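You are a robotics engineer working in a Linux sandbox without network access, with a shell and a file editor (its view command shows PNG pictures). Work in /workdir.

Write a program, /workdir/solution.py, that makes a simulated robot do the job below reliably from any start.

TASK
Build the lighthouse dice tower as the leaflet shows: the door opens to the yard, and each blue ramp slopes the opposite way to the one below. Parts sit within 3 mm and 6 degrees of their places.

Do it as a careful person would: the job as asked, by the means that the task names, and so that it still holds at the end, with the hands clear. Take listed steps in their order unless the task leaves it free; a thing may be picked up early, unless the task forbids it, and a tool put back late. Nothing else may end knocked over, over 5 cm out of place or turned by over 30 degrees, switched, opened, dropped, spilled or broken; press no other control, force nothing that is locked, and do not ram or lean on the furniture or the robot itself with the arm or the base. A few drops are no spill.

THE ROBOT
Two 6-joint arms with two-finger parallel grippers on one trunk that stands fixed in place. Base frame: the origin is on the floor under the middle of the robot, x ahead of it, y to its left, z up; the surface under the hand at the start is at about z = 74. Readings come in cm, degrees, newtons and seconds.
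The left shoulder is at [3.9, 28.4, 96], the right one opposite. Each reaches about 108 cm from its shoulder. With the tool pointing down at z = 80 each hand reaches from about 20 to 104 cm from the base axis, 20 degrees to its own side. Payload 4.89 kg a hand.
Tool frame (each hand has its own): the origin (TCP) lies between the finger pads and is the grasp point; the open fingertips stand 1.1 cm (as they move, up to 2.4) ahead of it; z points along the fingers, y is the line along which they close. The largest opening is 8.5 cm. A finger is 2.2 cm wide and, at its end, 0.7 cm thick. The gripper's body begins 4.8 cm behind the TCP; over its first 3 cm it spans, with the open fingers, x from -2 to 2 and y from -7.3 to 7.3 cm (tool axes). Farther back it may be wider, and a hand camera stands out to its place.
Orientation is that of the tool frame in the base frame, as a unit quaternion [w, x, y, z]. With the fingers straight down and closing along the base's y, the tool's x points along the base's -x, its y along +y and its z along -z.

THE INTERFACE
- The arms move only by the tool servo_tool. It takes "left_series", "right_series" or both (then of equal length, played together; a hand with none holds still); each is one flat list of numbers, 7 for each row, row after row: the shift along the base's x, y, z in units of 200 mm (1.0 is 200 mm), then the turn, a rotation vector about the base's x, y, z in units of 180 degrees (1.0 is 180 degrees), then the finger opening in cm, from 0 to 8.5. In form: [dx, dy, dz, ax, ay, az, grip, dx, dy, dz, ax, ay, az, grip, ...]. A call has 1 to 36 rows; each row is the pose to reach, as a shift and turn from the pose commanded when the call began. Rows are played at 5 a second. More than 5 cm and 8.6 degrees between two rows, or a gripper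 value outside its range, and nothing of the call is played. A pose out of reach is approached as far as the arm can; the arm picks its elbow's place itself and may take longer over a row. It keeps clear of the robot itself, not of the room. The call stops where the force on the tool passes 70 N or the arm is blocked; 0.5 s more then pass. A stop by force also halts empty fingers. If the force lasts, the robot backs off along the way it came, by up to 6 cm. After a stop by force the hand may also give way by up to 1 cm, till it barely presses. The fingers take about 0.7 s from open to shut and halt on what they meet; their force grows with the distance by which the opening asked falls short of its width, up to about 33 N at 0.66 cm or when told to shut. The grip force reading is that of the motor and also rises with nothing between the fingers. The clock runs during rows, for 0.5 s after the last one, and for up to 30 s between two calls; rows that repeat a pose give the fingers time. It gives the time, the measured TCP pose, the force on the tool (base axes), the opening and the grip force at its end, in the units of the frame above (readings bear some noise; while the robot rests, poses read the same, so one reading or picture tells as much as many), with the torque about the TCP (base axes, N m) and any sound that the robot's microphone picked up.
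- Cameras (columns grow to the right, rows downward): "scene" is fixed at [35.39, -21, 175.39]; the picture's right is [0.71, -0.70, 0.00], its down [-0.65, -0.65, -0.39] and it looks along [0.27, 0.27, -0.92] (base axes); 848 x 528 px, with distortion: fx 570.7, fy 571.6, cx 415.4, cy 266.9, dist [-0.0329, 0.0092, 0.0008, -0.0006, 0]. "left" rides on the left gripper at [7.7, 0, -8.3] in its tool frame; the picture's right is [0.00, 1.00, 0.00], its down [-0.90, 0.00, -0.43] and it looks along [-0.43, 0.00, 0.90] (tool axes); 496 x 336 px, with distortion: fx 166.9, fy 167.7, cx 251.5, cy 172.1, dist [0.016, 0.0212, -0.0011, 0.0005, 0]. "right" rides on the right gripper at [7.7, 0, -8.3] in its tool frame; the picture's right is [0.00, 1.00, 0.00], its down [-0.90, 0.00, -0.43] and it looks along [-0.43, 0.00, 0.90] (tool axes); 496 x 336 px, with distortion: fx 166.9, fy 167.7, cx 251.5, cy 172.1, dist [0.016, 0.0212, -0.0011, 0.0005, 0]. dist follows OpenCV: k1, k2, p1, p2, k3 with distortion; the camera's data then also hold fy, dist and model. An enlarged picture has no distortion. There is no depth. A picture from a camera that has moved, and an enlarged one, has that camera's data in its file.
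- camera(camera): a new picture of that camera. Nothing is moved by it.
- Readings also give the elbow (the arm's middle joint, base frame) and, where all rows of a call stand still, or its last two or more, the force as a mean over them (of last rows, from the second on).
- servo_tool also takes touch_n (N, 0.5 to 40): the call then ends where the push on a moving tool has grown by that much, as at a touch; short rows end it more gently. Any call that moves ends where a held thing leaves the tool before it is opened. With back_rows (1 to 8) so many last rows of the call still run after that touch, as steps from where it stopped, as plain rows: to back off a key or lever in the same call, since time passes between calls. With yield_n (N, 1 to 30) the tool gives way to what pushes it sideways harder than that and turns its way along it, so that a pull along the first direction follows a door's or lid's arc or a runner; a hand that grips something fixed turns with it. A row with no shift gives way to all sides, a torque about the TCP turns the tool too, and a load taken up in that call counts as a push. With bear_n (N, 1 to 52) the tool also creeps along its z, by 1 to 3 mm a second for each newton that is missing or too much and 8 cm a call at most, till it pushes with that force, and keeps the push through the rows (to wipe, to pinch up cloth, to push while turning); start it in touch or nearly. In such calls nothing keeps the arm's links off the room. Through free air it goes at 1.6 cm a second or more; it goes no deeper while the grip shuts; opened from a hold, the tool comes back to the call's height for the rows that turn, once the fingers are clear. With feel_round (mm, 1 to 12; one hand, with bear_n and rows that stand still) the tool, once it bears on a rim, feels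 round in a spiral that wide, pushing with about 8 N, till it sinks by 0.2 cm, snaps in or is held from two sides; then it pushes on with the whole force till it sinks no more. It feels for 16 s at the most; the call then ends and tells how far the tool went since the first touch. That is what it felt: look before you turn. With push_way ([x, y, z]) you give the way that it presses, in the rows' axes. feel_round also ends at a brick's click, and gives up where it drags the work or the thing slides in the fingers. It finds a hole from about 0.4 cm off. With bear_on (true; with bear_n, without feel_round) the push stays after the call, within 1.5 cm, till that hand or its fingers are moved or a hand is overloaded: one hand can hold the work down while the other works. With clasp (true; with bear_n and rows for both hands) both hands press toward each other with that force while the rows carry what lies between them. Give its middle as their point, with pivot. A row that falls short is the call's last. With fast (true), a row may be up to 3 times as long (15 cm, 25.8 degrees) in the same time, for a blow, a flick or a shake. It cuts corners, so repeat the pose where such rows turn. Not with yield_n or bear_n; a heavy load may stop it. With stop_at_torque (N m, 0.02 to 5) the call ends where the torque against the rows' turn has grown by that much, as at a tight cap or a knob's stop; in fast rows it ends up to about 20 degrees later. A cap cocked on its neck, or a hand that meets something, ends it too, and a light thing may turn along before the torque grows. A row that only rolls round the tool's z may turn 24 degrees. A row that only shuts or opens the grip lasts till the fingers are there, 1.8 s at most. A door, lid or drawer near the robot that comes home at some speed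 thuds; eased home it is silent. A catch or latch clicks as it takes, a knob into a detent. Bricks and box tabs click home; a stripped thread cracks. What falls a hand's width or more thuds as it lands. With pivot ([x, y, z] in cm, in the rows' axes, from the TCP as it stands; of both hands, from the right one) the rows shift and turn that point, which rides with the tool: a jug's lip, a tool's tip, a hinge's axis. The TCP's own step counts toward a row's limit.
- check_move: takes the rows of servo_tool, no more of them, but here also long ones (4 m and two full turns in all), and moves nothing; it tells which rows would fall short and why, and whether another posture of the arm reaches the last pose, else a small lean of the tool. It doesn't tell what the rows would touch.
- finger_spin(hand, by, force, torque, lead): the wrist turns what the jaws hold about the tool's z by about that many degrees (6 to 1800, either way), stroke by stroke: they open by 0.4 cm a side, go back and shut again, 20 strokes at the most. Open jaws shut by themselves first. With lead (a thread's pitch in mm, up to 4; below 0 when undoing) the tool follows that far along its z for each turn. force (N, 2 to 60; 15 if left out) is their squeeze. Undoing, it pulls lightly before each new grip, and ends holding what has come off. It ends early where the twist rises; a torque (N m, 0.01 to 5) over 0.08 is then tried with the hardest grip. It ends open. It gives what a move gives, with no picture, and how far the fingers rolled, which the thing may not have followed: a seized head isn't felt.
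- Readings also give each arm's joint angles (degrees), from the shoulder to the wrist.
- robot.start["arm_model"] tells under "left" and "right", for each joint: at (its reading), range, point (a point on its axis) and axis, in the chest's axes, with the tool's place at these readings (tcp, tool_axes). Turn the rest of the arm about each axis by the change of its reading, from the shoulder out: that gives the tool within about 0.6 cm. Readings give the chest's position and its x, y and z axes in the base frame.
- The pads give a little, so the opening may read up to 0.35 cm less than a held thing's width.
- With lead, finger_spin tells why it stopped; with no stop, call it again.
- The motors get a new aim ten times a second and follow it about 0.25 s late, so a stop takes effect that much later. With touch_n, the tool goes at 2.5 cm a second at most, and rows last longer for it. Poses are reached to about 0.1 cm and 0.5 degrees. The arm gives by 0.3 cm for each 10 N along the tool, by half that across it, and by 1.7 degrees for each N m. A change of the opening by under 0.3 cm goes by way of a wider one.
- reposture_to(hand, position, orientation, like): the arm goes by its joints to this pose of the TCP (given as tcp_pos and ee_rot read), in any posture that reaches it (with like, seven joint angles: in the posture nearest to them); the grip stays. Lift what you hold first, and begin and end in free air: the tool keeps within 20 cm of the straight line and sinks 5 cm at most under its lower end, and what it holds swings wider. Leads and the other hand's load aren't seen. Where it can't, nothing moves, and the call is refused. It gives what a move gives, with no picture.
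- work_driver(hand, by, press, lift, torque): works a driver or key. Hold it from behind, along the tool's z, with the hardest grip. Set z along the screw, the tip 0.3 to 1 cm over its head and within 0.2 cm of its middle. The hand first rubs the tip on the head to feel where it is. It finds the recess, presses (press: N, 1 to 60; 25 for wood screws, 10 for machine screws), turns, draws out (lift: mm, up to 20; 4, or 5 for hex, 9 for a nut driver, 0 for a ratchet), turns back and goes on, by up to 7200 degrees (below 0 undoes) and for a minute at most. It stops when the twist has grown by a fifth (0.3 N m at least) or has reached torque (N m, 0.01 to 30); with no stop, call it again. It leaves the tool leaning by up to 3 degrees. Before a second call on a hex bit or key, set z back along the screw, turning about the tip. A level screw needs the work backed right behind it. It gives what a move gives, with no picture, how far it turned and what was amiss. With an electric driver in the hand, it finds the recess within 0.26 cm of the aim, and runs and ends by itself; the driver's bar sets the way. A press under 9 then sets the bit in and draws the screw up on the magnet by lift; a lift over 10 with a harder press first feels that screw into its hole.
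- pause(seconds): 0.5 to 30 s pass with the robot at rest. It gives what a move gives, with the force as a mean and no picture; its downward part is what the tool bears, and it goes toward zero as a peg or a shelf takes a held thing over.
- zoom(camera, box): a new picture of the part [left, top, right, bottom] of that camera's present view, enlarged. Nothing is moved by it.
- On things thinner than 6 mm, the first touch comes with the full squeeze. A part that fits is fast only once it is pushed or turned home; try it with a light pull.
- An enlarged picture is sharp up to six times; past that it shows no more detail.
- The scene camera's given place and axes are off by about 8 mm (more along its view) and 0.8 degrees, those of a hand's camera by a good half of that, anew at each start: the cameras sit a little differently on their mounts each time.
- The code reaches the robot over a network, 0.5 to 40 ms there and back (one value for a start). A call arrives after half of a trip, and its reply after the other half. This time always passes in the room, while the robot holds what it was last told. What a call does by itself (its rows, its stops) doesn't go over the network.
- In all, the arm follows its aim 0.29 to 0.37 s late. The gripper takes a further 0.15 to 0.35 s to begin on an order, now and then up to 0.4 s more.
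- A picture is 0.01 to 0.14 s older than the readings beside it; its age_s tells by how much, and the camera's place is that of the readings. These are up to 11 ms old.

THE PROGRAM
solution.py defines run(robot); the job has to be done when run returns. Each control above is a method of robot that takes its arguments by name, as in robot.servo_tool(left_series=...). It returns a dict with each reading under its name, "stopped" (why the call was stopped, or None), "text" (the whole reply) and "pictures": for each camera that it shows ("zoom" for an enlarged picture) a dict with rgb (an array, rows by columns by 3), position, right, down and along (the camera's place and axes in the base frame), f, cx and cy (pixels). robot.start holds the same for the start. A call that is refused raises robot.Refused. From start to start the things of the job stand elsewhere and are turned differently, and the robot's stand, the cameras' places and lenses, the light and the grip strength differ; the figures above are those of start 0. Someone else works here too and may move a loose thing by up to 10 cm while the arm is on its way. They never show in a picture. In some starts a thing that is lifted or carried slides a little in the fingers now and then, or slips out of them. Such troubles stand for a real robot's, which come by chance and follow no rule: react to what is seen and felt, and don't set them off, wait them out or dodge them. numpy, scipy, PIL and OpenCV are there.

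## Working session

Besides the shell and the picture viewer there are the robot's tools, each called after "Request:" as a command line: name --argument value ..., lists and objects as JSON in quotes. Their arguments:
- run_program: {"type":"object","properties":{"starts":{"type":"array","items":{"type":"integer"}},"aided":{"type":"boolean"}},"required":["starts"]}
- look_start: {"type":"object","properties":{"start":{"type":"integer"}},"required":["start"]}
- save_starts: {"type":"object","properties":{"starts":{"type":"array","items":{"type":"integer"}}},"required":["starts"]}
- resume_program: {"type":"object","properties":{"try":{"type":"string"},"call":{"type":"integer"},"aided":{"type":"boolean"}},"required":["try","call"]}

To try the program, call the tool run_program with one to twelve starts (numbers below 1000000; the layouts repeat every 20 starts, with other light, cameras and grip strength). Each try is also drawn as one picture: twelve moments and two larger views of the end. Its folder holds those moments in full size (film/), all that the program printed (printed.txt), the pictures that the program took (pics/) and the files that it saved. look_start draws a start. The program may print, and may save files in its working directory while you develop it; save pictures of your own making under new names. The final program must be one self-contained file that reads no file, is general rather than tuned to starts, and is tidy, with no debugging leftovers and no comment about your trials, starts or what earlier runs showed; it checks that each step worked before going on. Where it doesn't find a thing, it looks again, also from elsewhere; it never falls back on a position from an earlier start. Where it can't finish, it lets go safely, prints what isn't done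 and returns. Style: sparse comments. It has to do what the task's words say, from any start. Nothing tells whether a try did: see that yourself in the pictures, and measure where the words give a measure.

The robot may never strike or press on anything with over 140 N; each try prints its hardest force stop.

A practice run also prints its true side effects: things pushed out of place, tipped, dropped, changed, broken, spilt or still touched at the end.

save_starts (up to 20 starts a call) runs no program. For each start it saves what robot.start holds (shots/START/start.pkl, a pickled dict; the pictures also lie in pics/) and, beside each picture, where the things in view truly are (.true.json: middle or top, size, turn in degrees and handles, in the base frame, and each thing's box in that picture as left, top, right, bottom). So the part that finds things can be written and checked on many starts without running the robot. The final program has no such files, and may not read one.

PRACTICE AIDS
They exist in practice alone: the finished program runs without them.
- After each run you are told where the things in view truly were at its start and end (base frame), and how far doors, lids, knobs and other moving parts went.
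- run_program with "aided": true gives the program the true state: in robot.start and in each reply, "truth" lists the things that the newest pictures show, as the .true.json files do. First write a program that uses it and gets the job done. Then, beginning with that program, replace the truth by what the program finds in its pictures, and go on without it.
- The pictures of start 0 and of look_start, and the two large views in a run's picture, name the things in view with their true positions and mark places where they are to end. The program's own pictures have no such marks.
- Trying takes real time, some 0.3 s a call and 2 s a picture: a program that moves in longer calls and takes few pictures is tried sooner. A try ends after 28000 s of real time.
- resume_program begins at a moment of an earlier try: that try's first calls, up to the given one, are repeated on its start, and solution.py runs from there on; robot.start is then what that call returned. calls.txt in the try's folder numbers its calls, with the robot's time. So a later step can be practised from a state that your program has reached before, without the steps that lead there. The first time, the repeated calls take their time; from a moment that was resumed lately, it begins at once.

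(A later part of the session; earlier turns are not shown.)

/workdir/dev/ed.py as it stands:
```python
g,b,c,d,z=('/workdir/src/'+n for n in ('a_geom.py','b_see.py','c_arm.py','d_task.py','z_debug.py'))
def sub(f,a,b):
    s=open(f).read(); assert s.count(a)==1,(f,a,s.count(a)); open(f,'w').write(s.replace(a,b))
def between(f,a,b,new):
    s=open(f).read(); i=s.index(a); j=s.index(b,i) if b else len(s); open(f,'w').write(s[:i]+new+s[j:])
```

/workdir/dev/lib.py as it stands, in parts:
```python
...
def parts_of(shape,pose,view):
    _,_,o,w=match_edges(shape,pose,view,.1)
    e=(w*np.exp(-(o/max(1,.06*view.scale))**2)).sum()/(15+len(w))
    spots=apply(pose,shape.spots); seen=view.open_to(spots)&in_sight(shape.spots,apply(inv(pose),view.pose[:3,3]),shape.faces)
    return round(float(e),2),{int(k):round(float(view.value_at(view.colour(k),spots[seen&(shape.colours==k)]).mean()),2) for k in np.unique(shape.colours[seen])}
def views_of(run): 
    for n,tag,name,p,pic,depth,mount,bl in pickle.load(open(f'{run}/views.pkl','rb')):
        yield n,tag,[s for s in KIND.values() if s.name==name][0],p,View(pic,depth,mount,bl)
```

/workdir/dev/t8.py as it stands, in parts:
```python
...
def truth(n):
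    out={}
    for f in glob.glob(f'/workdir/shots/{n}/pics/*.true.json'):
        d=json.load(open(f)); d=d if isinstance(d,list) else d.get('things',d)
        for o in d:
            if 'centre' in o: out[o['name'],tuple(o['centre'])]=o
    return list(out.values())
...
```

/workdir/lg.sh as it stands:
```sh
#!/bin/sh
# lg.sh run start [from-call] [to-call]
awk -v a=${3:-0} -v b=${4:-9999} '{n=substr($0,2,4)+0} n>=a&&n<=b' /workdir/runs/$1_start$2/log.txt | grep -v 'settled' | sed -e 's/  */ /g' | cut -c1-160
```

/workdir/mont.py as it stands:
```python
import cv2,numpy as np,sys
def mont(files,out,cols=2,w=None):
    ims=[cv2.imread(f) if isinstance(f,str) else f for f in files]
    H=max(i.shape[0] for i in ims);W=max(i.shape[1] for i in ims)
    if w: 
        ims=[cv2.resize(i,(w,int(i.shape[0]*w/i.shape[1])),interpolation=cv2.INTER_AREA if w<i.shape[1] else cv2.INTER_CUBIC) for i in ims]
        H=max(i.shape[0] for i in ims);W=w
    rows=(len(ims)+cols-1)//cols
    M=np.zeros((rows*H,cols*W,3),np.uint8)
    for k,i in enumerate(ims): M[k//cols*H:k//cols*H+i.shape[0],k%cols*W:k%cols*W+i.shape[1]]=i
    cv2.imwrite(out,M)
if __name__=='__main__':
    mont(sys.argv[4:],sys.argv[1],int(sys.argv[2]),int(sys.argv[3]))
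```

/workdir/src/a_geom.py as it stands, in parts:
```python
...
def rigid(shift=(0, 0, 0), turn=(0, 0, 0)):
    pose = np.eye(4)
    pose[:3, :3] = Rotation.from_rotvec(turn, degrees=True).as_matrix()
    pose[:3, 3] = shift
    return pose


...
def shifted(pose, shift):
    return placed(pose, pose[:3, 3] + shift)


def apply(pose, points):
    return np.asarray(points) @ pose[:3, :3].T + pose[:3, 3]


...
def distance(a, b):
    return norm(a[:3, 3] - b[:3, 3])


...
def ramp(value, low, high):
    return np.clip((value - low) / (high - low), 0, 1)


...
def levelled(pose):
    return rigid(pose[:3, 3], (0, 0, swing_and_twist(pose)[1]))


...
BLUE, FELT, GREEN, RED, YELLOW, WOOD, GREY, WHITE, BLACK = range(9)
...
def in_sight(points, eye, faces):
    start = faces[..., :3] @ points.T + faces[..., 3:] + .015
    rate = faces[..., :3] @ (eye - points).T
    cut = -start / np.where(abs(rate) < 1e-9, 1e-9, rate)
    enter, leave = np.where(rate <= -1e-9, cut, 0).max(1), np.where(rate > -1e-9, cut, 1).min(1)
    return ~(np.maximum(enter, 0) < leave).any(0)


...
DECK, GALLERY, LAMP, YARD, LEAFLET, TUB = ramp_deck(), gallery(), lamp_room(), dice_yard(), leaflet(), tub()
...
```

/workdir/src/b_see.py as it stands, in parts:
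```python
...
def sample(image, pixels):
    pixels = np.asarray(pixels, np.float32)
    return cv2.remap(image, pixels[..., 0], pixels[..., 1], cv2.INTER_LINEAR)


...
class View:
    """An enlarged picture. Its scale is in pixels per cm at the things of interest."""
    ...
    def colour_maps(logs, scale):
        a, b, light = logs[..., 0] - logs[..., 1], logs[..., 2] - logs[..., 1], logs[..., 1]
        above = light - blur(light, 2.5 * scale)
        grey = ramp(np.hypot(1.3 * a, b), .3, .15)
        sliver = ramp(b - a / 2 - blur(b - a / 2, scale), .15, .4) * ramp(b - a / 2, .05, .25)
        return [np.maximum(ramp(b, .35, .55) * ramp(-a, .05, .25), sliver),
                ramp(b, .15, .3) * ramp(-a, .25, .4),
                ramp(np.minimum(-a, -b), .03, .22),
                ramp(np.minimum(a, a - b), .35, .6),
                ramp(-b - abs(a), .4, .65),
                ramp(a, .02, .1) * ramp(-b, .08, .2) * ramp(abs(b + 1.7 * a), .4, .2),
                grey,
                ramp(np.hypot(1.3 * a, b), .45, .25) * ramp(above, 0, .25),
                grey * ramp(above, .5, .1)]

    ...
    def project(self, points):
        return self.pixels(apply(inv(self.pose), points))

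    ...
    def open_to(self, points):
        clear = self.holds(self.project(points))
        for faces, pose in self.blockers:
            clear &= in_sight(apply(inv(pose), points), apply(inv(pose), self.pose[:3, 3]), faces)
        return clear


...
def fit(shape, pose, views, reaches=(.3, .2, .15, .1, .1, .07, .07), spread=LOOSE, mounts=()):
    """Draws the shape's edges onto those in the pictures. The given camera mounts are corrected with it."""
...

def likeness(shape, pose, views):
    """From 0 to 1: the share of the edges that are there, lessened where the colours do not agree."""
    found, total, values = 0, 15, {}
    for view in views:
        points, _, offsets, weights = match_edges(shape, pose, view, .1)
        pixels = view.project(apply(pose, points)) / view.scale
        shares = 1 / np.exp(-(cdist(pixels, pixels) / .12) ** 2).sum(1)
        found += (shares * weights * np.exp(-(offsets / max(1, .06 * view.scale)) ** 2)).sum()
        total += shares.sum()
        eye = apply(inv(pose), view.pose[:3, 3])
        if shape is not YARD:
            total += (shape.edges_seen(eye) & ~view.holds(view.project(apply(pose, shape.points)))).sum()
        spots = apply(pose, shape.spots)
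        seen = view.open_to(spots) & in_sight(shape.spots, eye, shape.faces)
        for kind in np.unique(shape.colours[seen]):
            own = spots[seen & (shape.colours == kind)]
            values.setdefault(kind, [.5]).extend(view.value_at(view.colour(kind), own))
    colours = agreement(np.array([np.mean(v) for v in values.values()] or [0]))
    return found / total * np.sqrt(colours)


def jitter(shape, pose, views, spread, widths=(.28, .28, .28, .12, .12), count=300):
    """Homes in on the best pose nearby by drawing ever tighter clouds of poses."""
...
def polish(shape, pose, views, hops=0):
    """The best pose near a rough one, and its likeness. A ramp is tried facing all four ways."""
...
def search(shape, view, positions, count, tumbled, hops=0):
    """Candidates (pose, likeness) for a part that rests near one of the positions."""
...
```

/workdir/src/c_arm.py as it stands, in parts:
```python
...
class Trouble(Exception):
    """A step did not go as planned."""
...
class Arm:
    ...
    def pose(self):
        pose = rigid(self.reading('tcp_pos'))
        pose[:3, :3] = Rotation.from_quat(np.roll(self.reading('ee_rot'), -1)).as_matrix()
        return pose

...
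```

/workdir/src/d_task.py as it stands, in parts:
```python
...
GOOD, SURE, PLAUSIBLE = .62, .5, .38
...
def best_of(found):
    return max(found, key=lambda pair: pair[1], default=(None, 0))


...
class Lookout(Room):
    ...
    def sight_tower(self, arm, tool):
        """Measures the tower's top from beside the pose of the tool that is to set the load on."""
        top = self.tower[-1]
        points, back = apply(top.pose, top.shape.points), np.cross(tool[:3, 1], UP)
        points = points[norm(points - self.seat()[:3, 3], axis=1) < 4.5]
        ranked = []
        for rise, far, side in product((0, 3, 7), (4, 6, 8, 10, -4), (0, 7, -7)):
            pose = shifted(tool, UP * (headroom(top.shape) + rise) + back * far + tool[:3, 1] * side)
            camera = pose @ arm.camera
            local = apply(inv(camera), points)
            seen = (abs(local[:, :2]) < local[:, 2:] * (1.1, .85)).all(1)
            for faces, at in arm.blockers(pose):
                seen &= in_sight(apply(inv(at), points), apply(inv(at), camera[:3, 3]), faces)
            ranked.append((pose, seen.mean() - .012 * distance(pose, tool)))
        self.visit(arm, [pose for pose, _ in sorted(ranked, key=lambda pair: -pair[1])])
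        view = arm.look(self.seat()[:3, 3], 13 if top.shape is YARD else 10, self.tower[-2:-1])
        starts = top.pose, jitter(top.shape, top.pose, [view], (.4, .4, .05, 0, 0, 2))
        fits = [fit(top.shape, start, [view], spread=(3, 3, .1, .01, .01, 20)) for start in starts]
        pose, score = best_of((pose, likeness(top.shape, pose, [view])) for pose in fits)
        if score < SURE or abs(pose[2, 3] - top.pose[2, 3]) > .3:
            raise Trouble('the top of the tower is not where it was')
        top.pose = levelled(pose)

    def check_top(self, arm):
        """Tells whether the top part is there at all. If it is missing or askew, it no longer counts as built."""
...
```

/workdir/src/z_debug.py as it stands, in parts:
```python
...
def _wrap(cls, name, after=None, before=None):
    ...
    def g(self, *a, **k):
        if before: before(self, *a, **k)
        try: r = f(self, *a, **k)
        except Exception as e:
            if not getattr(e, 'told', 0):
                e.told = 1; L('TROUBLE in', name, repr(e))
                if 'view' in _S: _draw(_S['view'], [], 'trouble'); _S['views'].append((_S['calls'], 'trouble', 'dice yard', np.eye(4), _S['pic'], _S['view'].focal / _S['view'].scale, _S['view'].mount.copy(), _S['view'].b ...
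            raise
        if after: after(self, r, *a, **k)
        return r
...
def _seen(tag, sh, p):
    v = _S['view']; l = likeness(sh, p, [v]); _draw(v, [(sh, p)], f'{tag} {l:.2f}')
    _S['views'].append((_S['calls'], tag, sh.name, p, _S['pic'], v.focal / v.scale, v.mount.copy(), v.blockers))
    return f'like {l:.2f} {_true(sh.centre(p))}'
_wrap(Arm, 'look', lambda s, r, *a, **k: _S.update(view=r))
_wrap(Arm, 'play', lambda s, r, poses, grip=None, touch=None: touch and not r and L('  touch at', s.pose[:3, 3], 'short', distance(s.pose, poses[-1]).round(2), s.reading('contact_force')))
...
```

View /tmp/m.png

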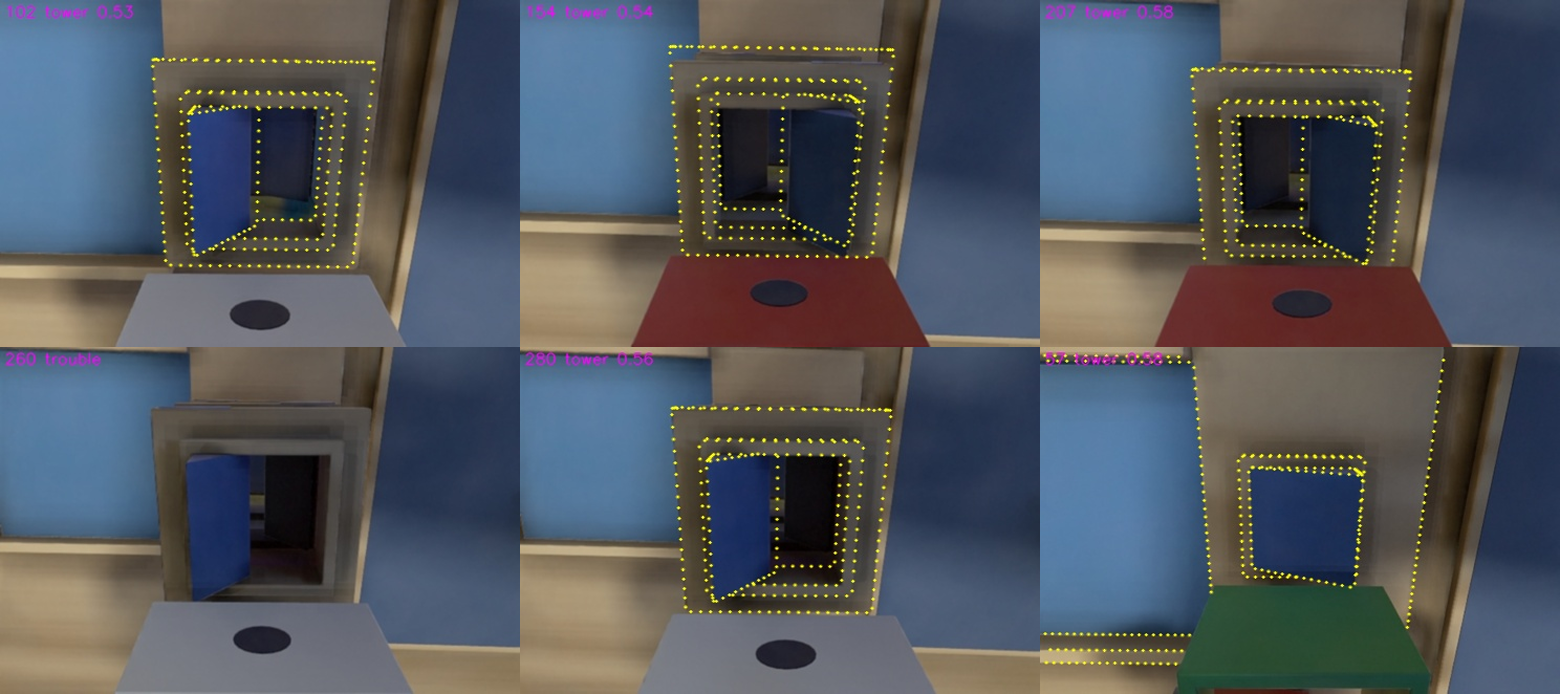

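```bash
cd /workdir && export OMP_NUM_THREADS=1 OPENBLAS_NUM_THREADS=1 && nproc && ls runs | tr '\n' ' ' && cat > dev/t13.py <<'E'
from lib import *
import re
np.set_printoptions(suppress=True,precision=2)
run='/workdir/runs/013_start107'
log=open(run+'/log.txt').read()
for n,tag,sh,p,v in views_of(run):
    if tag!='tower': continue
    m=re.search(r'\[ *%d .*tower .* d=\[(.*?)\]'%n,log); d=np.array(m[1].split(),float)
    t=shifted(p,-d*(1,1,0))
    f=fit(sh,t,[v],(.15,.1,.07,.07),spread=(3,3,.1,.01,.01,20))
    print(n,sh.name,d,'found',round(likeness(sh,p,[v]),2),parts_of(sh,p,v),'| true fit',(f-t)[:3,3],round(likeness(sh,f,[v]),2),parts_of(sh,f,v))
E
cd dev && python3 t13.py
```

```text
1
002_start0 003_start0 004_start16 005_start16 006_start16 007_start104 007_start117 008_start16 009_start100 009_start102 009_start103 009_start106 009_start109 009_start110 009_start111 009_start112 009_start114 009_start119 009_start124 009_start137 010_start16 011_start101 011_start102 012_start100 012_start101 012_start103 012_start104 012_start105 012_start106 013_start104 013_start106 013_start107 013_start108 013_start109 013_start110 013_start111 013_start112 57 dice yard [-0.05 -0.04 -0.03] found 0.56 (0.82, {1: 1.0, 5: 0.3}) | true fit [-0.05 -0.04 -0.01] 0.56 (0.82, {1: 1.0, 5: 0.3})
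60 dice yard [ 0.02 -0.03 -0.15] found 0.61 (0.81, {1: 1.0, 5: 0.44}) | true fit [ 0.02 -0.03  0.01] 0.61 (0.81, {1: 1.0, 5: 0.44})
81 green door storey [-0.05 -0.06 -0.12] found 0.79 (0.8, {-3: 1.0, 2: 0.97}) | true fit [-0.05 -0.06  0.01] 0.79 (0.8, {-3: 1.0, 2: 0.97})
102 ramp deck [-0.05 -0.06 -0.02] found 0.52 (0.79, {0: 1.0, 5: 0.26}) | true fit [-0.05 -0.06  0.01] 0.52 (0.79, {0: 1.0, 5: 0.27})
127 white storey [-0.07 -0.05 -0.09] found 0.69 (0.86, {-8: 0.56, 6: 0.69, 7: 0.84}) | true fit [-0.07 -0.05 -0.  ] 0.69 (0.86, {-8: 0.56, 6: 0.69, 7: 0.84})
130 white storey [-0.02  0.02 -0.11] found 0.67 (0.85, {-8: 0.53, 6: 0.7, 7: 0.85}) | true fit [-0.02  0.02 -0.  ] 0.68 (0.85, {-8: 0.53, 6: 0.7, 7: 0.85})
154 ramp deck [-0.42 -0.05 -0.01] found 0.53 (0.67, {0: 0.81, 5: 0.46}) | true fit [-0.07 -0.05  0.03] 0.51 (0.75, {0: 0.84, 5: 0.33})
157 ramp deck [-0.43 -0.08 -0.  ] found 0.5 (0.66, {0: 0.81, 5: 0.43}) | true fit [-0.08 -0.08 -0.  ] 0.55 (0.78, {0: 0.87, 5: 0.36})
207 ramp deck [-0.09  0.03 -0.02] found 0.58 (0.78, {0: 0.89, 5: 0.41}) | true fit [-0.09  0.03  0.02] 0.58 (0.78, {0: 0.89, 5: 0.41})
234 red storey [ 0.04  0.03 -0.07] found 0.78 (0.83, {-4: 0.82, 3: 0.97}) | true fit [0.04 0.03 0.  ] 0.78 (0.83, {-4: 0.82, 3: 0.97})
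280 ramp deck [-0.05 -0.03 -0.03] found 0.55 (0.78, {0: 1.0, 5: 0.34}) | true fit [-0.05 -0.03  0.  ] 0.55 (0.78, {0: 1.0, 5: 0.34})
304 ramp deck [-0.07 -0.03 -0.01] found 0.57 (0.8, {0: 1.0, 5: 0.35}) | true fit [-0.07 -0.03  0.  ] 0.57 (0.8, {0: 1.0, 5: 0.35})
323 white storey [-0.02  0.02 -0.14] found 0.64 (0.83, {-8: 0.5, 6: 0.65, 7: 0.79}) | true fit [-0.02  0.02  0.  ] 0.64 (0.83, {-8: 0.5, 6: 0.65, 7: 0.79})
347 black gallery [-0.07 -0.06 -0.03] found 0.68 (0.79, {-9: 0.98, 8: 0.61}) | true fit [-0.07 -0.05  0.01] 0.67 (0.79, {-9: 0.98, 8: 0.61})
```

```bash
cd /workdir && grep -h "inspect False" -r runs/01[0-3]*/log.txt | head; for r in runs/01[1-3]*; do echo $r $(grep -c "SLID" $r/log.txt) $(grep -c "slipped" $r/log.txt); done; cat runs/013_start107/printed.txt | head; ls runs/013_start107/pics | head -5; cat > dev/t14.py <<'E'
from lib import *
np.set_printoptions(suppress=True,precision=2)
for run in sorted(glob.glob('/workdir/runs/013*')):
  for n,tag,sh,p,v in views_of(run):
    if tag!='tower' or sh is not DECK: continue
    spots=apply(p,sh.spots); seen=v.open_to(spots)&in_sight(sh.spots,apply(inv(p),v.pose[:3,3]),sh.faces)&(sh.colours==WOOD)
    l=np.log(sample(v.image,v.project(spots[seen])[None])[0]+4)
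    a,b=l[:,0]-l[:,1],l[:,2]-l[:,1]
    print(run[-3:],n,'a',np.percentile(a,[10,50,90]),'b',np.percentile(b,[10,50,90]),'g',np.exp(np.median(l[:,1])).round(),parts_of(sh,p,v))
E
cd dev; python3 t14.py
```

```text
[305  629.0   192]  inspect False [41.09  4.92 77.03] yaw -135.2 tilt 90.0 like 0.09 
[323  684.1   209]  inspect False [35.12 -7.02 76.91] yaw -45.2 tilt 89.7 like 0.02 
runs/011_start101 0 0
runs/011_start102 0 0
runs/012_start100 0 1
runs/012_start101 0 0
runs/012_start103 0 0
runs/012_start104 0 0
runs/012_start105 0 0
runs/012_start106 0 0
runs/013_start104 0 0
runs/013_start106 0 0
runs/013_start107 3 1
runs/013_start108 0 1
runs/013_start109 0 0
runs/013_start110 0 0
runs/013_start111 0 0
runs/013_start112 0 0
000_left.json
000_left.png
000_right.json
000_right.png
000_scene.json
104 101 a [0.13 0.16 0.17] b [-0.34 -0.3  -0.26] g 52.0 (0.71, {0: 0.88, 5: 0.98})
104 150 a [0.14 0.17 0.18] b [-0.34 -0.29 -0.27] g 56.0 (0.7, {0: 0.97, 5: 1.0})
104 197 a [0.09 0.11 0.14] b [-0.31 -0.28 -0.24] g 107.0 (0.78, {0: 0.99, 5: 0.93})
106 133 a [0.02 0.05 0.07] b [-0.23 -0.08 -0.05] g 55.0 (0.74, {0: 1.0, 5: 0.17})
106 183 a [0.03 0.06 0.1 ] b [-0.22 -0.12 -0.05] g 56.0 (0.75, {0: 1.0, 5: 0.25})
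106 224 a [0.07 0.09 0.11] b [-0.29 -0.24 -0.16] g 80.0 (0.8, {0: 1.0, 5: 0.79})
107 102 a [0.03 0.08 0.15] b [-0.33 -0.08 -0.01] g 47.0 (0.79, {0: 1.0, 5: 0.26})
107 154 a [0.02 0.11 0.16] b [-0.27 -0.14  0.04] g 49.0 (0.67, {0: 0.81, 5: 0.46})
107 157 a [0.03 0.1  0.15] b [-0.26 -0.14  0.06] g 50.0 (0.66, {0: 0.81, 5: 0.43})
107 207 a [0.03 0.11 0.17] b [-0.3  -0.17 -0.01] g 44.0 (0.78, {0: 0.89, 5: 0.41})
107 280 a [0.03 0.1  0.15] b [-0.32 -0.11 -0.02] g 45.0 (0.78, {0: 1.0, 5: 0.34})
107 304 a [0.03 0.1  0.15] b [-0.31 -0.11 -0.03] g 47.0 (0.8, {0: 1.0, 5: 0.35})
108 101 a [0.1  0.12 0.14] b [-0.33 -0.29 -0.25] g 51.0 (0.8, {0: 1.0, 5: 0.94})
108 166 a [0.19 0.23 0.25] b [-0.41 -0.35 -0.29] g 50.0 (0.77, {0: 1.0, 5: 0.95})
108 216 a [0.19 0.21 0.24] b [-0.41 -0.34 -0.31] g 55.0 (0.79, {0: 0.99, 5: 0.95})
109 103 a [0.21 0.23 0.25] b [-0.37 -0.32 -0.29] g 50.0 (0.75, {0: 0.91, 5: 0.94})
109 152 a [0.17 0.21 0.26] b [-0.39 -0.34 -0.31] g 77.0 (0.77, {0: 1.0, 5: 0.94})
109 213 a [0.2  0.23 0.26] b [-0.38 -0.33 -0.29] g 41.0 (0.77, {0: 0.99, 5: 0.94})
110 111 a [0.13 0.15 0.18] b [-0.39 -0.3  -0.25] g 50.0 (0.73, {0: 0.99, 5: 0.98})
110 161 a [0.14 0.16 0.18] b [-0.37 -0.33 -0.26] g 47.0 (0.7, {0: 0.94, 5: 0.97})
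110 207 a [0.16 0.18 0.2 ] b [-0.39 -0.36 -0.33] g 76.0 (0.79, {0: 0.99, 5: 0.98})
111 129 a [0.16 0.19 0.22] b [-0.37 -0.26 -0.22] g 40.0 (0.79, {0: 0.94, 5: 0.95})
111 175 a [0.16 0.21 0.24] b [-0.37 -0.27 -0.17] g 47.0 (0.81, {0: 0.95, 5: 0.93})
111 222 a [0.12 0.15 0.16] b [-0.33 -0.28 -0.26] g 79.0 (0.77, {0: 1.0, 5: 0.94})
112 104 a [0.15 0.17 0.2 ] b [-0.45 -0.39 -0.35] g 55.0 (0.75, {0: 0.89, 5: 0.99})
112 155 a [0.17 0.18 0.32] b [-0.48 -0.4  -0.33] g 47.0 (0.77, {0: 0.98, 5: 0.92})
112 197 a [0.15 0.17 0.21] b [-0.46 -0.38 -0.33] g 40.0 (0.78, {0: 1.0, 5: 0.97})
```

```bash
cd /workdir && cat dev/t8.py; echo ------; cat dev/t11.py; echo ------; cat dev/t12.py; ls shots | tr '\n' ' '; ls runs/013_start107/pics | wc -l; ls runs/013_start107/pics | sed -n 6,16p
```

```text
# planner coverage with true poses
from lib import *
import json
class Fake:
    Refused=RuntimeError
    def __init__(s,n): s.start=pickle.load(open(f'/workdir/shots/{n}/start.pkl','rb'))
def truth(n):
    out={}
    for f in glob.glob(f'/workdir/shots/{n}/pics/*.true.json'):
        d=json.load(open(f)); d=d if isinstance(d,list) else d.get('things',d)
        for o in d:
            if 'centre' in o: out[o['name'],tuple(o['centre'])]=o
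    return list(out.values())
if __name__=='__main__':
  for n in range(20):
    t=truth(n); print(n,[(o['name'][:5],o['tilt']) for o in t if o['name'] in KIND and o['tilt']],sum(o['name'] in KIND for o in t))
------
from lib import *
from t8 import truth
tumbled=int(sys.argv[1])
for run in sys.argv[2:]:
    n=int(run.split('start')[1]); tr=truth(n%20); t0=time.time()
    gains=[white_balance(picture(f'{run}/pics/000_{h}.png')['rgb']) for h in HANDS]
    fs=sorted(glob.glob(run+'/pics/*zoom.png'))[:6]; res={}
    for k,f in enumerate(fs):
        v=View(picture(f),45,np.eye(4),(),gains[k//3])
        for sh in (DOOR_STOREY,WHITE_STOREY,RED_STOREY,DECK,GALLERY,LAMP):
            for p,l in search(sh,v,grid(24,108,-56,56,.6,74.45),4,tumbled):
                c=sh.centre(p); near=[o for o in tr if o['name'] in KIND and o['name']!='dice yard' and norm(c[:2]-o['centre'][:2])<3]
                m=[o for o in near if KIND[o['name']] is sh]
                if near and not m: res.setdefault('confused',[]).append((round(float(l),2),sh.name[:5],near[0]['name'][:5])); continue
                res.setdefault((sh.name,tuple(m[0]['centre']) if m else None),[]).append((round(float(l),2),c.round().tolist(),round(tilt(p))))
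    out=[]
    for o in tr:
        if o['name'] in KIND and o['name']!='dice yard':
            r=max(res.get((KIND[o['name']].name,tuple(o['centre'])),[(0,0,0)])); out.append(f"{o['name'][:3]} {r[0]}"+(f"(t{r[2]}!)" if abs(r[2]-o['tilt'])>15 else ''))
    print(n,round(time.time()-t0),*out); print('   false',sorted([(*max(r)[:3],k[0][:5]) for k,r in res.items() if k[1] is None])[::-1][:3],max(res.get('confused',[0])))
------
from lib import *
from t8 import truth
for run,ns in (('012_start105',(289,307)),('012_start100',(247,))):
    for n,tag,sh,p,v in views_of('../runs/'+run):
        if n in ns:
            t=time.time(); x,y,_=sh.centre(p)
            print(n,round(likeness(sh,p,[v]),2),[(round(float(s),2),round(tilt(q))) for q,s in search(sh,v,grid(x-2,x+2,y-2,y+2,.4,74.45),1,True,8)],round(time.time()-t,1))
for run in sorted(glob.glob('../runs/012_start*')):
    n=int(run.split('start')[1]); tr=truth(n%20)
    gains=[white_balance(picture(f'{run}/pics/000_{h}.png')['rgb']) for h in HANDS]
    fs=sorted(glob.glob(run+'/pics/*zoom.png'))[:6]
    V=[View(picture(f),45,np.eye(4),(),gains[k//3]) for k,f in enumerate(fs)]
    y=[o for o in tr if o['name']=='dice yard'][0]['centre']
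    for side,vs in ((1,V[:3]),(-1,V[3:])):
        t=time.time(); P=grid(40,95,25,70,1.5,74)*(1,side,1)
        p,r=search_large(TUB,vs,P,[spin(z=a) for a in range(0,180,10)])
        print(n,'true',y[0]+8,y[1]+side*50.8,'got',p[:3,3].round(1),round(bearing(p[:,0])),round(float(r),2),round(time.time()-t,1))
        if n==100: cv2.imwrite(f'/tmp/t{side}.png',draw(vs[1],[(TUB,p,'')]))
0 1 10 11 12 13 14 15 16 17 18 19 2 3 4 5 6 7 8 9 204
000_scene.png
006_zoom.json
006_zoom.png
008_zoom.json
008_zoom.png
009_zoom.json
009_zoom.png
011_zoom.json
011_zoom.png
012_zoom.json
012_zoom.png
```

```bash
cd /workdir/dev && export OMP_NUM_THREADS=1 OPENBLAS_NUM_THREADS=1 && python3 - <<'E'
from ed import *
sub(b,"ramp(a, .02, .1) * ramp(-b, .08, .2) * ramp(abs(b + 1.7 * a), .4, .2)","ramp(a, 0, .08) * ramp(-b, .02, .16) * ramp(abs(b + 1.7 * a), .4, .2)")
sub(b,"def likeness(shape, pose, views):","def likeness(shape, pose, views, colour_weight=.5):")
sub(b,"return found / total * np.sqrt(colours)","return found / total * colours ** colour_weight")
between(d,"        starts = top.pose, jitter(top.shape","        top.pose = levelled(pose)\n\n    def check_top","""        starts = [top.pose @ rigid((x, y, 0)) for x, y in product((-.3, 0, .3), repeat=2)]
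        starts.append(jitter(top.shape, top.pose, [view], (.4, .4, .05, 0, 0, 2)))
        fits = [fit(top.shape, start, [view], (.2, .15, .1, .1, .07, .07), (3, 3, .1, .01, .01, 20)) for start in starts]
        pose, score = best_of((pose, likeness(top.shape, pose, [view], .15) - .1 * distance(pose, top.pose))
                              for pose in fits)
        if score < SURE or abs(pose[2, 3] - top.pose[2, 3]) > .3:
            raise Trouble('the top of the tower is not where it was')
""")
sub(z,"v.mount.copy(), v.blockers))\n    return","v.mount.copy(), v.blockers, _S['gains']))\n    return")
sub(z,"_S['view'].mount.copy(), _S['view'].blockers))","_S['view'].mount.copy(), _S['view'].blockers, _S['gains']))")
sub(z,"_S.update(view=r)","_S.update(view=r, gains=s.gains)")
E
python3 - <<'E'
s=open('/workdir/dev/lib.py').read()
s=s.replace("for n,tag,name,p,pic,depth,mount,bl in pickle","for n,tag,name,p,pic,depth,mount,bl,*gn in pickle").replace("View(pic,depth,mount,bl)","View(pic,depth,mount,bl,*gn)")
open('/workdir/dev/lib.py','w').write(s)
E
cat > t13.py <<'E'
from lib import *
import re
np.set_printoptions(suppress=True,precision=2)
rng=np.random.default_rng(1); rows=[]
for run in sorted(glob.glob('/workdir/runs/013*')):
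  log=open(run+'/log.txt').read()
  for n,tag,sh,p,v in views_of(run):
    if tag!='tower': continue
    m=re.search(r'\[ *%d .*tower .* d=\[(.*?)\]'%n,log); d=np.array(m[1].split(),float)
    t=shifted(p,-d*(1,1,0))
    res=[]
    for off in ((0,0,0),(*rng.normal(size=2)*.2,0),(7,3,0),(0,0,3.5)):
        top=shifted(t,off)
        starts = [top @ rigid((x, y, 0)) for x, y in product((-.3, 0, .3), repeat=2)]
        starts.append(jitter(sh, top, [v], (.4, .4, .05, 0, 0, 2)))
        fits = [fit(sh, start, [v], (.2, .15, .1, .1, .07, .07), (3, 3, .1, .01, .01, 20)) for start in starts]
        pose, score = best_of((pose, likeness(sh, pose, [v], .15) - .1 * distance(pose, top)) for pose in fits)
        res+=[norm((pose-t)[:2,3]),score]
    rows.append(res)
    if res[0]>.13 or res[2]>.13 or res[1]<.62 or max(res[5],res[7])>.4: print(run[-3:],n,sh.name,np.array(res))
rows=np.array(rows); print(rows.mean(0),rows.min(0),rows.max(0))
E
time python3 t13.py
```

```text
104 172 red storey [0.07 0.71 0.07 0.71 7.31 0.02 0.58 0.42]
106 133 ramp deck [0.06 0.68 0.33 0.4  7.6  0.03 0.08 0.29]
106 204 red storey [0.11 0.69 0.12 0.67 7.35 0.05 0.28 0.47]
106 249 white storey [0.02 0.78 0.02 0.76 7.28 0.06 0.26 0.44]
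107 57 dice yard [0.06 0.77 0.03 0.76 7.66 0.2  0.76 0.4 ]
107 102 ramp deck [0.08 0.73 0.08 0.73 7.68 0.   0.08 0.41]
108 143 white storey [0.1  0.82 0.1  0.81 7.58 0.05 0.39 0.41]
108 191 red storey [0.05 0.77 0.05 0.74 7.48 0.08 0.14 0.49]
108 241 white storey [0.04 0.82 0.04 0.82 7.67 0.08 0.29 0.41]
109 83 green door storey [0.14 0.79 0.14 0.79 7.2  0.09 0.56 0.43]
109 238 white storey [0.08 0.8  0.08 0.77 7.29 0.05 0.24 0.4 ]
109 261 black gallery [ 0.13  0.69  0.13  0.69  7.61 -0.02  0.49  0.2 ]
110 85 green door storey [0.09 0.83 0.09 0.81 7.18 0.08 0.85 0.41]
110 137 white storey [0.06 0.84 0.06 0.82 7.66 0.05 0.25 0.42]
110 182 red storey [0.08 0.73 0.08 0.71 7.52 0.04 0.33 0.4 ]
110 229 white storey [0.04 0.83 0.04 0.82 7.3  0.04 0.28 0.43]
111 94 green door storey [0.1  0.77 0.1  0.7  6.01 0.04 0.65 0.45]
111 175 ramp deck [0.08 0.8  0.08 0.79 7.68 0.02 0.07 0.4 ]
112 130 white storey [0.05 0.83 0.05 0.81 7.51 0.08 0.59 0.43]
112 218 white storey [0.05 0.8  0.04 0.77 7.23 0.07 0.24 0.42]
[0.06 0.77 0.06 0.75 7.53 0.06 0.34 0.34] [ 0.01  0.68  0.01  0.4   6.01 -0.02  0.01  0.16] [0.14 0.84 0.33 0.82 8.07 0.26 1.44 0.49]
real	1m16.708s
user	1m15.809s
sys	0m0.772s
```

```bash
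cd /workdir/dev && export OMP_NUM_THREADS=1 OPENBLAS_NUM_THREADS=1 && python3 - <<'E'
s=open('t11.py').read()
s=s.replace("[:6]; res={}","[:8]; fs=[fs[k] for k in (0,1,3,4,5,7)]; res={}")
open('t11.py','w').write(s)
E
time python3 t11.py 0 ../runs/013_start1*
```

```text
104 12 gre 0.76 ram 0.64 whi 0.7 ram 0.68 red 0.73 ram 0.61 whi 0.75 bla 0.52 yel 0.49(t21!)
   false [(0.46, [60.0, 6.0, 80.0], 1, 'ramp '), (0.3, [95.0, -9.0, 74.0], 5, 'white'), (0.29, [62.0, 44.0, 77.0], 22, 'red s')] (0.4, 'red s', 'yello')
106 12 gre 0.77 ram 0.66 whi 0.73 ram 0.77 red 0.76 ram 0.73 whi 0.79 bla 0.7 yel 0.59
   false [(0.51, [61.0, 4.0, 79.0], 1, 'ramp '), (0.32, [94.0, -17.0, 76.0], 3, 'white'), (0.29, [85.0, -16.0, 77.0], 10, 'black')] (0.39, 'black', 'white')
107 12 gre 0.65 ram 0.76 whi 0.76 ram 0.65 red 0.79 ram 0.5 whi 0.62 bla 0.67 yel 0.72
   false [(0.42, [66.0, 17.0, 74.0], 14, 'ramp '), (0.36, [75.0, 55.0, 76.0], 10, 'red s'), (0.35, [87.0, 25.0, 76.0], 4, 'black')] (0.44, 'black', 'white')
108 11 gre 0.69 ram 0.68 whi 0.79 ram 0.54 red 0.79 ram 0.61 whi 0.74 bla 0.62 yel 0.69
   false [(0.52, [62.0, -0.0, 79.0], 11, 'ramp '), (0.34, [78.0, 5.0, 74.0], 44, 'lamp '), (0.33, [95.0, -18.0, 77.0], 5, 'white')] (0.43, 'black', 'white')
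109 11 gre 0.7 ram 0.66 whi 0.69 ram 0.74 red 0.66 ram 0.69 whi 0.82 bla 0.56 yel 0.37
   false [(0.48, [55.0, 5.0, 79.0], 3, 'ramp '), (0.3, [85.0, -20.0, 76.0], 1, 'white'), (0.29, [72.0, 55.0, 75.0], 13, 'red s')] (0.48, 'black', 'white')
110 11 gre 0.66 ram 0.54 whi 0.77 ram 0.61 red 0.73 ram 0.65 whi 0.85 bla 0.57 yel 0.76
   false [(0.41, [61.0, 5.0, 73.0], 15, 'ramp '), (0.36, [84.0, -7.0, 78.0], 10, 'white'), (0.34, [64.0, -25.0, 73.0], 4, 'black')] (0.43, 'white', 'black')
111 11 gre 0.64 ram 0.73 whi 0.8 ram 0.62 red 0.78 ram 0.54 whi 0.7 bla 0.61 yel 0.72
   false [(0.44, [67.0, 12.0, 74.0], 4, 'ramp '), (0.36, [62.0, 51.0, 74.0], 2, 'white'), (0.34, [85.0, 18.0, 75.0], 3, 'black')] (0.44, 'lamp ', 'red s')
112 11 gre 0.67 ram 0.57 whi 0.79 ram 0.73 red 0.71 ram 0.67 whi 0.74 bla 0.67 yel 0.65
   false [(0.47, [56.0, -4.0, 79.0], 18, 'ramp '), (0.31, [59.0, 35.0, 77.0], 27, 'red s'), (0.31, [53.0, 35.0, 74.0], 3, 'white')] (0.36, 'white', 'black')
real	1m33.315s
user	1m34.757s
sys	0m2.676s
```

```bash
cd /workdir && ./lg.sh 013 109 0 45; ./lg.sh 013 109 248 280; R=runs/013_start109; python3 mont.py /tmp/m.png 3 520 $R/o253_inspect.jpg $R/o259_hand.jpg runs/013_start104/o099_hand.jpg runs/013_start112/o198_hand.jpg runs/013_start111/o198_tower.jpg runs/013_start107/o131_hand.jpg
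```

```text
[ 43 62.0 14] calibrated [56.77 7.55 73.95] yaw -90.0 tilt 0.0 [(array([-0.01, -0.46, 0.47]), array([ 0.45, -0.05, 0.31])), (array([0.18, 0.26, 0.17]), array([-
[ 43 62.0 17] tubs ['[64.39 51.94 75.21] yaw 0.3 tilt 0.0', '[ 65.08 -48.5 73.8 ] yaw -1.0 tilt 0.0']
[ 43 62.0 36] stock white storey [ 57.39 -15.89 74.67] yaw 48.5 tilt 0.9
[ 43 62.0 36] stock green door storey [67.63 -2.41 73.99] yaw -65.9 tilt 0.6
[ 43 62.0 36] stock ramp deck [ 43.69 -23.02 74. ] yaw 131.6 tilt 0.9
[ 43 62.0 36] stock ramp deck [ 67.76 -31.12 74.75] yaw 152.9 tilt 2.2
[ 43 62.0 36] stock white storey [66.31 20.04 74.85] yaw 11.2 tilt 0.6
[ 43 62.0 36] stock red storey [45.97 24.45 74.51] yaw 38.8 tilt 8.8
[ 43 62.0 36] stock ramp deck [68.59 9.24 74.01] yaw -32.3 tilt 1.2
[ 43 62.0 36] stock black gallery [73.57 30. 74.31] yaw 47.3 tilt 7.6
[ 43 62.0 36] stock lamp room [ 68.02 -18.55 74.69] yaw 12.8 tilt 0.2
[250 423.9 79] confirm True levels 8 [56.72 7.6 94.23] yaw -89.9 tilt 0.9 like 0.74 d=[0.02 0.08 0.03] yaw 180.0 tilt 0
[250 423.9 83] CHOSE lamp room [ 68.02 -18.55 74.69] yaw 12.8 tilt 0.2 right (0, 0) False
[253 434.6 84] inspect True [ 68.01 -18.54 74.85] yaw 12.8 tilt 0.1 like 0.50 d=[ 0.01 0.07 -0.05] yaw -26.0 tilt 0
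[259 446.3 85] inhand [0.002, 0.062, 3.164] [-0.01 0.1 -5.76] yaw 0.2 tilt 1.0 5.13 like 0.71 d=[-0.01 0.04 -0.06] yaw -27.0 tilt 1
[261 451.3 85] tower [56.69 7.62 94.19] yaw -89.9 tilt 0.0 moved [-0.03 0.02 -0.01] like 0.65 d=[-0.01 0.12 -0.01] yaw 180.0 tilt 0
[262 451.3 86] inhand [-0.016, 0.126, 3.176] [ 0.01 0.17 -5.78] yaw -134.8 tilt 1.0 5.13 like 0.69 d=[-0.08 0.07 -0.12] yaw 6.0 tilt 0
[265 455.3 86] inhand [-0.006, 0.08, 3.134] [-0. 0.13 -5.73] yaw -134.8 tilt 1.1 5.13 like 0.78 d=[-0.05 0.08 -0.08] yaw 6.0 tilt 0
[273 465.2 86] touch at [ 56.77 7.57 100.77] short 0.35 [-0.1, 0.1, 0.5]
[273 465.2 86] INSERTED [ 0.06 -0.02 -0.01] q [ 33.8 30. 71.6 101.9 91. -11. ]
[276 469.1 86] confirm True levels 9 [56.77 7.63 95. ] yaw -80.2 tilt 0.1 like 0.80 d=[-0.03 0.13 0. ] yaw 5.0 tilt 0
[277 473.3 86] END
```

View /tmp/m.png

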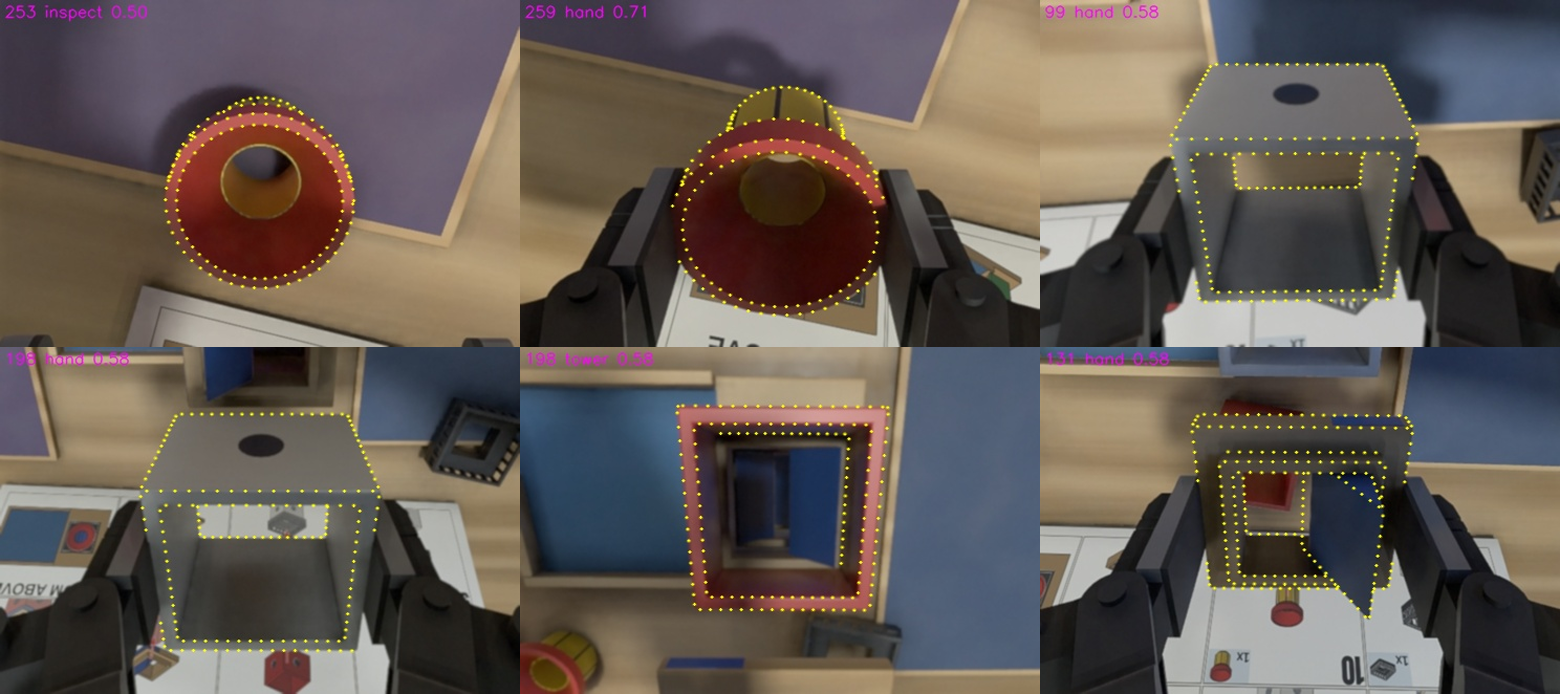

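```bash
cd /workdir/dev && export OMP_NUM_THREADS=1 OPENBLAS_NUM_THREADS=1 && python3 - <<'E'
from ed import *
sub(b,"                ramp(-b - abs(a), .4, .65),","                cv2.dilate(ramp(-b - abs(a), .4, .65), np.ones((5, 5), np.uint8)),")
E
cat > t15.py <<'E'
from lib import *
np.set_printoptions(suppress=True,precision=2)
from collections import defaultdict
rows=defaultdict(list)
rng=np.random.default_rng(0)
for run in sorted(glob.glob('/workdir/runs/013*')):
  log=open(run+'/log.txt').read()
  for n,tag,sh,p,v in views_of(run):
    if tag in('tower','trouble') or ('%d '%n) in ''.join(l[:6] for l in log.split('\n') if 'False levels' in l): continue
    true=[likeness(sh,p,[v],w) for w in (.5,.3,0)]
    false=[0,0,0]
    if tag in('inspect','confirm'):
        a=rng.uniform(0,7); q=polish(sh,shifted(p,(4.5*np.cos(a),4.5*np.sin(a),0)),[v],4)[0]
        if distance(p,q)>1.5: false=[likeness(sh,q,[v],w) for w in (.5,.3,0)]
    rows[tag,sh.name].append(true+false)
for k,r in sorted(rows.items()):
    r=np.array(r); print(k,len(r),'true min',r.min(0)[:3],'mean',r.mean(0)[:3],'false max',r.max(0)[3:])
E
time python3 t15.py; python3 t11.py 0 ../runs/013_start10[49]
```

```text
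('confirm', 'black gallery') 8 true min [0.73 0.76 0.79] mean [0.76 0.79 0.82] false max [0.26 0.3  0.38]
('confirm', 'lamp room') 8 true min [0.72 0.76 0.82] mean [0.8  0.82 0.85] false max [0.29 0.33 0.4 ]
('confirm', 'ramp deck') 25 true min [0.63 0.69 0.74] mean [0.79 0.8  0.82] false max [0.26 0.29 0.4 ]
('confirm', 'red storey') 8 true min [0.72 0.75 0.79] mean [0.73 0.76 0.8 ] false max [0.25 0.28 0.34]
('confirm', 'white storey') 17 true min [0.64 0.71 0.81] mean [0.72 0.76 0.83] false max [0.27 0.3  0.34]
('door', 'green door storey') 16 true min [0.71 0.76 0.83] mean [0.82 0.84 0.87] false max [0. 0. 0.]
('hand', 'black gallery') 24 true min [0.64 0.71 0.77] mean [0.74 0.77 0.82] false max [0. 0. 0.]
('hand', 'green door storey') 25 true min [0.69 0.71 0.73] mean [0.75 0.77 0.8 ] false max [0. 0. 0.]
('hand', 'lamp room') 25 true min [0.66 0.72 0.74] mean [0.79 0.81 0.84] false max [0. 0. 0.]
('hand', 'ramp deck') 77 true min [0.59 0.66 0.69] mean [0.72 0.75 0.79] false max [0. 0. 0.]
('hand', 'red storey') 32 true min [0.68 0.7  0.74] mean [0.77 0.79 0.83] false max [0. 0. 0.]
('hand', 'white storey') 54 true min [0.56 0.65 0.78] mean [0.67 0.73 0.83] false max [0. 0. 0.]
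('inspect', 'black gallery') 8 true min [0.53 0.63 0.76] mean [0.71 0.74 0.81] false max [0.38 0.41 0.46]
('inspect', 'green door storey') 8 true min [0.7  0.72 0.73] mean [0.76 0.77 0.8 ] false max [0.28 0.3  0.35]
('inspect', 'lamp room') 9 true min [0.5  0.62 0.71] mean [0.76 0.79 0.84] false max [0.23 0.27 0.32]
('inspect', 'ramp deck') 25 true min [0.74 0.75 0.77] mean [0.8  0.81 0.82] false max [0.39 0.4  0.42]
('inspect', 'red storey') 8 true min [0.69 0.73 0.78] mean [0.76 0.78 0.8 ] false max [0.23 0.27 0.35]
('inspect', 'white storey') 18 true min [0.62 0.68 0.79] mean [0.78 0.8  0.85] false max [0.36 0.4  0.46]
104 12 gre 0.76 ram 0.64 whi 0.7 ram 0.68 red 0.73 ram 0.61 whi 0.75 bla 0.52 yel 0.6
   false [(0.46, [60.0, 6.0, 80.0], 1, 'ramp '), (0.3, [95.0, -9.0, 74.0], 5, 'white'), (0.29, [62.0, 44.0, 77.0], 22, 'red s')] (0.4, 'red s', 'yello')
109 11 gre 0.7 ram 0.66 whi 0.69 ram 0.74 red 0.66 ram 0.69 whi 0.82 bla 0.56 yel 0.44
   false [(0.48, [55.0, 5.0, 79.0], 3, 'ramp '), (0.3, [85.0, -20.0, 76.0], 1, 'white'), (0.29, [72.0, 55.0, 75.0], 13, 'red s')] (0.48, 'black', 'white')
real	0m40.710s
user	0m39.531s
sys	0m0.804s
```

```bash
cd /workdir/dev && export OMP_NUM_THREADS=1 OPENBLAS_NUM_THREADS=1 && cat > t16.py <<'E'
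from lib import *
from t8 import truth
import re
for run in sorted(glob.glob('/workdir/runs/01[1-9]*')):
    n=int(run.split('start')[1]); tr=truth(n%20); out=[]
    for l in open(run+'/log.txt'):
        m=re.search(r'^\[ *(\d+).*stock (.*?) \[(.*?)\]',l)
        if m and int(m[1])<60:
            p=np.array(m[3].split(),float); c=[o for o in tr if o['name'].endswith(m[2])]
            out.append(round(min([norm(p[:2]-o['centre'][:2]) for o in c] or [99]),1))
    print(run[-12:],*out)
E
python3 t16.py; head -c 1500 ../runs/013_start107/calls.txt; ls ../runs/013_start107/film
```

```text
011_start101 0.1 0.1 0.2 0.2 0.1 0.2 0.1 0.1 0.3
011_start102 0.1 0.0 0.0 0.1 0.1 0.1 0.3 0.4 0.1
012_start100 0.2 0.1 0.1 0.1 0.1 0.4 2.4 0.7 0.1
012_start101 0.1 0.1 0.2 0.6 0.1 0.1 0.1 0.8 0.4
012_start103 0.1 0.4 0.1 0.1 0.3 0.1 0.1 0.1 0.2
012_start104 0.1 0.2 0.1 0.2 0.6 0.1 0.1 0.8 0.3
012_start105 0.1 0.1 0.2 0.1 0.4 0.1 0.2 0.1 0.1
012_start106
013_start104 0.1 0.2 0.2 0.5 0.1 0.3 0.6 0.1 0.3
013_start106 0.1 0.0 0.1 0.3 0.4 0.1 0.0 0.4 2.4
013_start107 0.0 0.0 0.1 0.2 0.0 0.1 0.3 0.4 0.0
013_start108 0.1 0.0 0.0 0.1 0.1 0.1 0.1 0.2 0.1
013_start109 0.1 0.1 0.1 0.2 0.0 0.3 0.0 0.4 0.1
013_start110 0.0 0.1 0.0 0.2 0.1 0.1 0.4 0.1 0.0
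013_start111 0.4 0.2 0.4 0.4 0.1 0.1 0.1 0.0 0.3
013_start112 0.3 0.2 0.0 0.1 0.1 0.1 0.5 0.1 0.2
1 1.4 s servo_tool
2 2.4 s servo_tool
3 4.5 s servo_tool
4 6.6 s servo_tool
5 6.6 s zoom
6 8.4 s servo_tool
7 8.4 s zoom
8 8.5 s zoom
9 10.3 s servo_tool
10 10.3 s zoom
11 10.4 s zoom
12 13.3 s servo_tool
13 15.5 s servo_tool
14 15.6 s zoom
15 17.4 s servo_tool
16 17.4 s zoom
17 17.5 s zoom
18 19.3 s servo_tool
19 19.3 s zoom
20 19.5 s zoom
21 27.6 s servo_tool
22 27.6 s zoom
23 29.6 s servo_tool
24 29.6 s zoom
25 31.5 s servo_tool
26 31.5 s zoom
27 35.5 s servo_tool
28 35.5 s zoom
29 40.7 s servo_tool
30 41.5 s servo_tool
31 41.5 s zoom
32 46.6 s servo_tool
33 49.7 s servo_tool
34 49.7 s zoom
35 51.6 s servo_tool
36 51.6 s zoom
37 53.8 s servo_tool
38 53.8 s zoom
39 57.7 s servo_tool
40 57.7 s zoom
41 62.9 s servo_tool
42 63.8 s servo_tool
43 63.8 s zoom
44 93.2 s servo_tool
45 96.5 s servo_tool
46 96.5 s zoom
47 102.2 s servo_tool
48 106.0 s servo_tool
49 106.0 s zoom
50 107.8 s servo_tool
51 110.8 s servo_tool
52 112.3 s servo_tool
53 114.5 s servo_tool
54 116.6 s servo_tool
55 116.6 s zoom
56 121.4 s servo_tool
57 121.4 s zoom
58 121.6 s zoom
59 123.8 s servo_tool
60 123.8 s zoom
61 124.0 s zoom
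62 125.5 s servo_tool
63 128.0 s servo_tool
64 128.0 s zoom
65 129.3 s servo_tool
66 131.5 s servo_tool
67 133.5 s servo_tool
68 135.4 s servo_tool
69 135.4 s zoom
70 139.5 s servo_tool
71 139.5 s zoom
72 145.3 s servo_tool
73 145.3 s zoom
74 147.4 s servo_tool
75 150.4 s servo_tool
76 152.1 s servo_tool
77 154.3 s servo_tool
78 156.4 s servo_tool
79 156.4 s zoom
80 161.2 s servo_00_0s.png
01_28s.png
02_52s.png
03_102s.png
04_128s.png
05_163s.png
06_196s.png
07_248s.png
08_317s.png
09_394s.png
10_486s.png
11_593s.png
```

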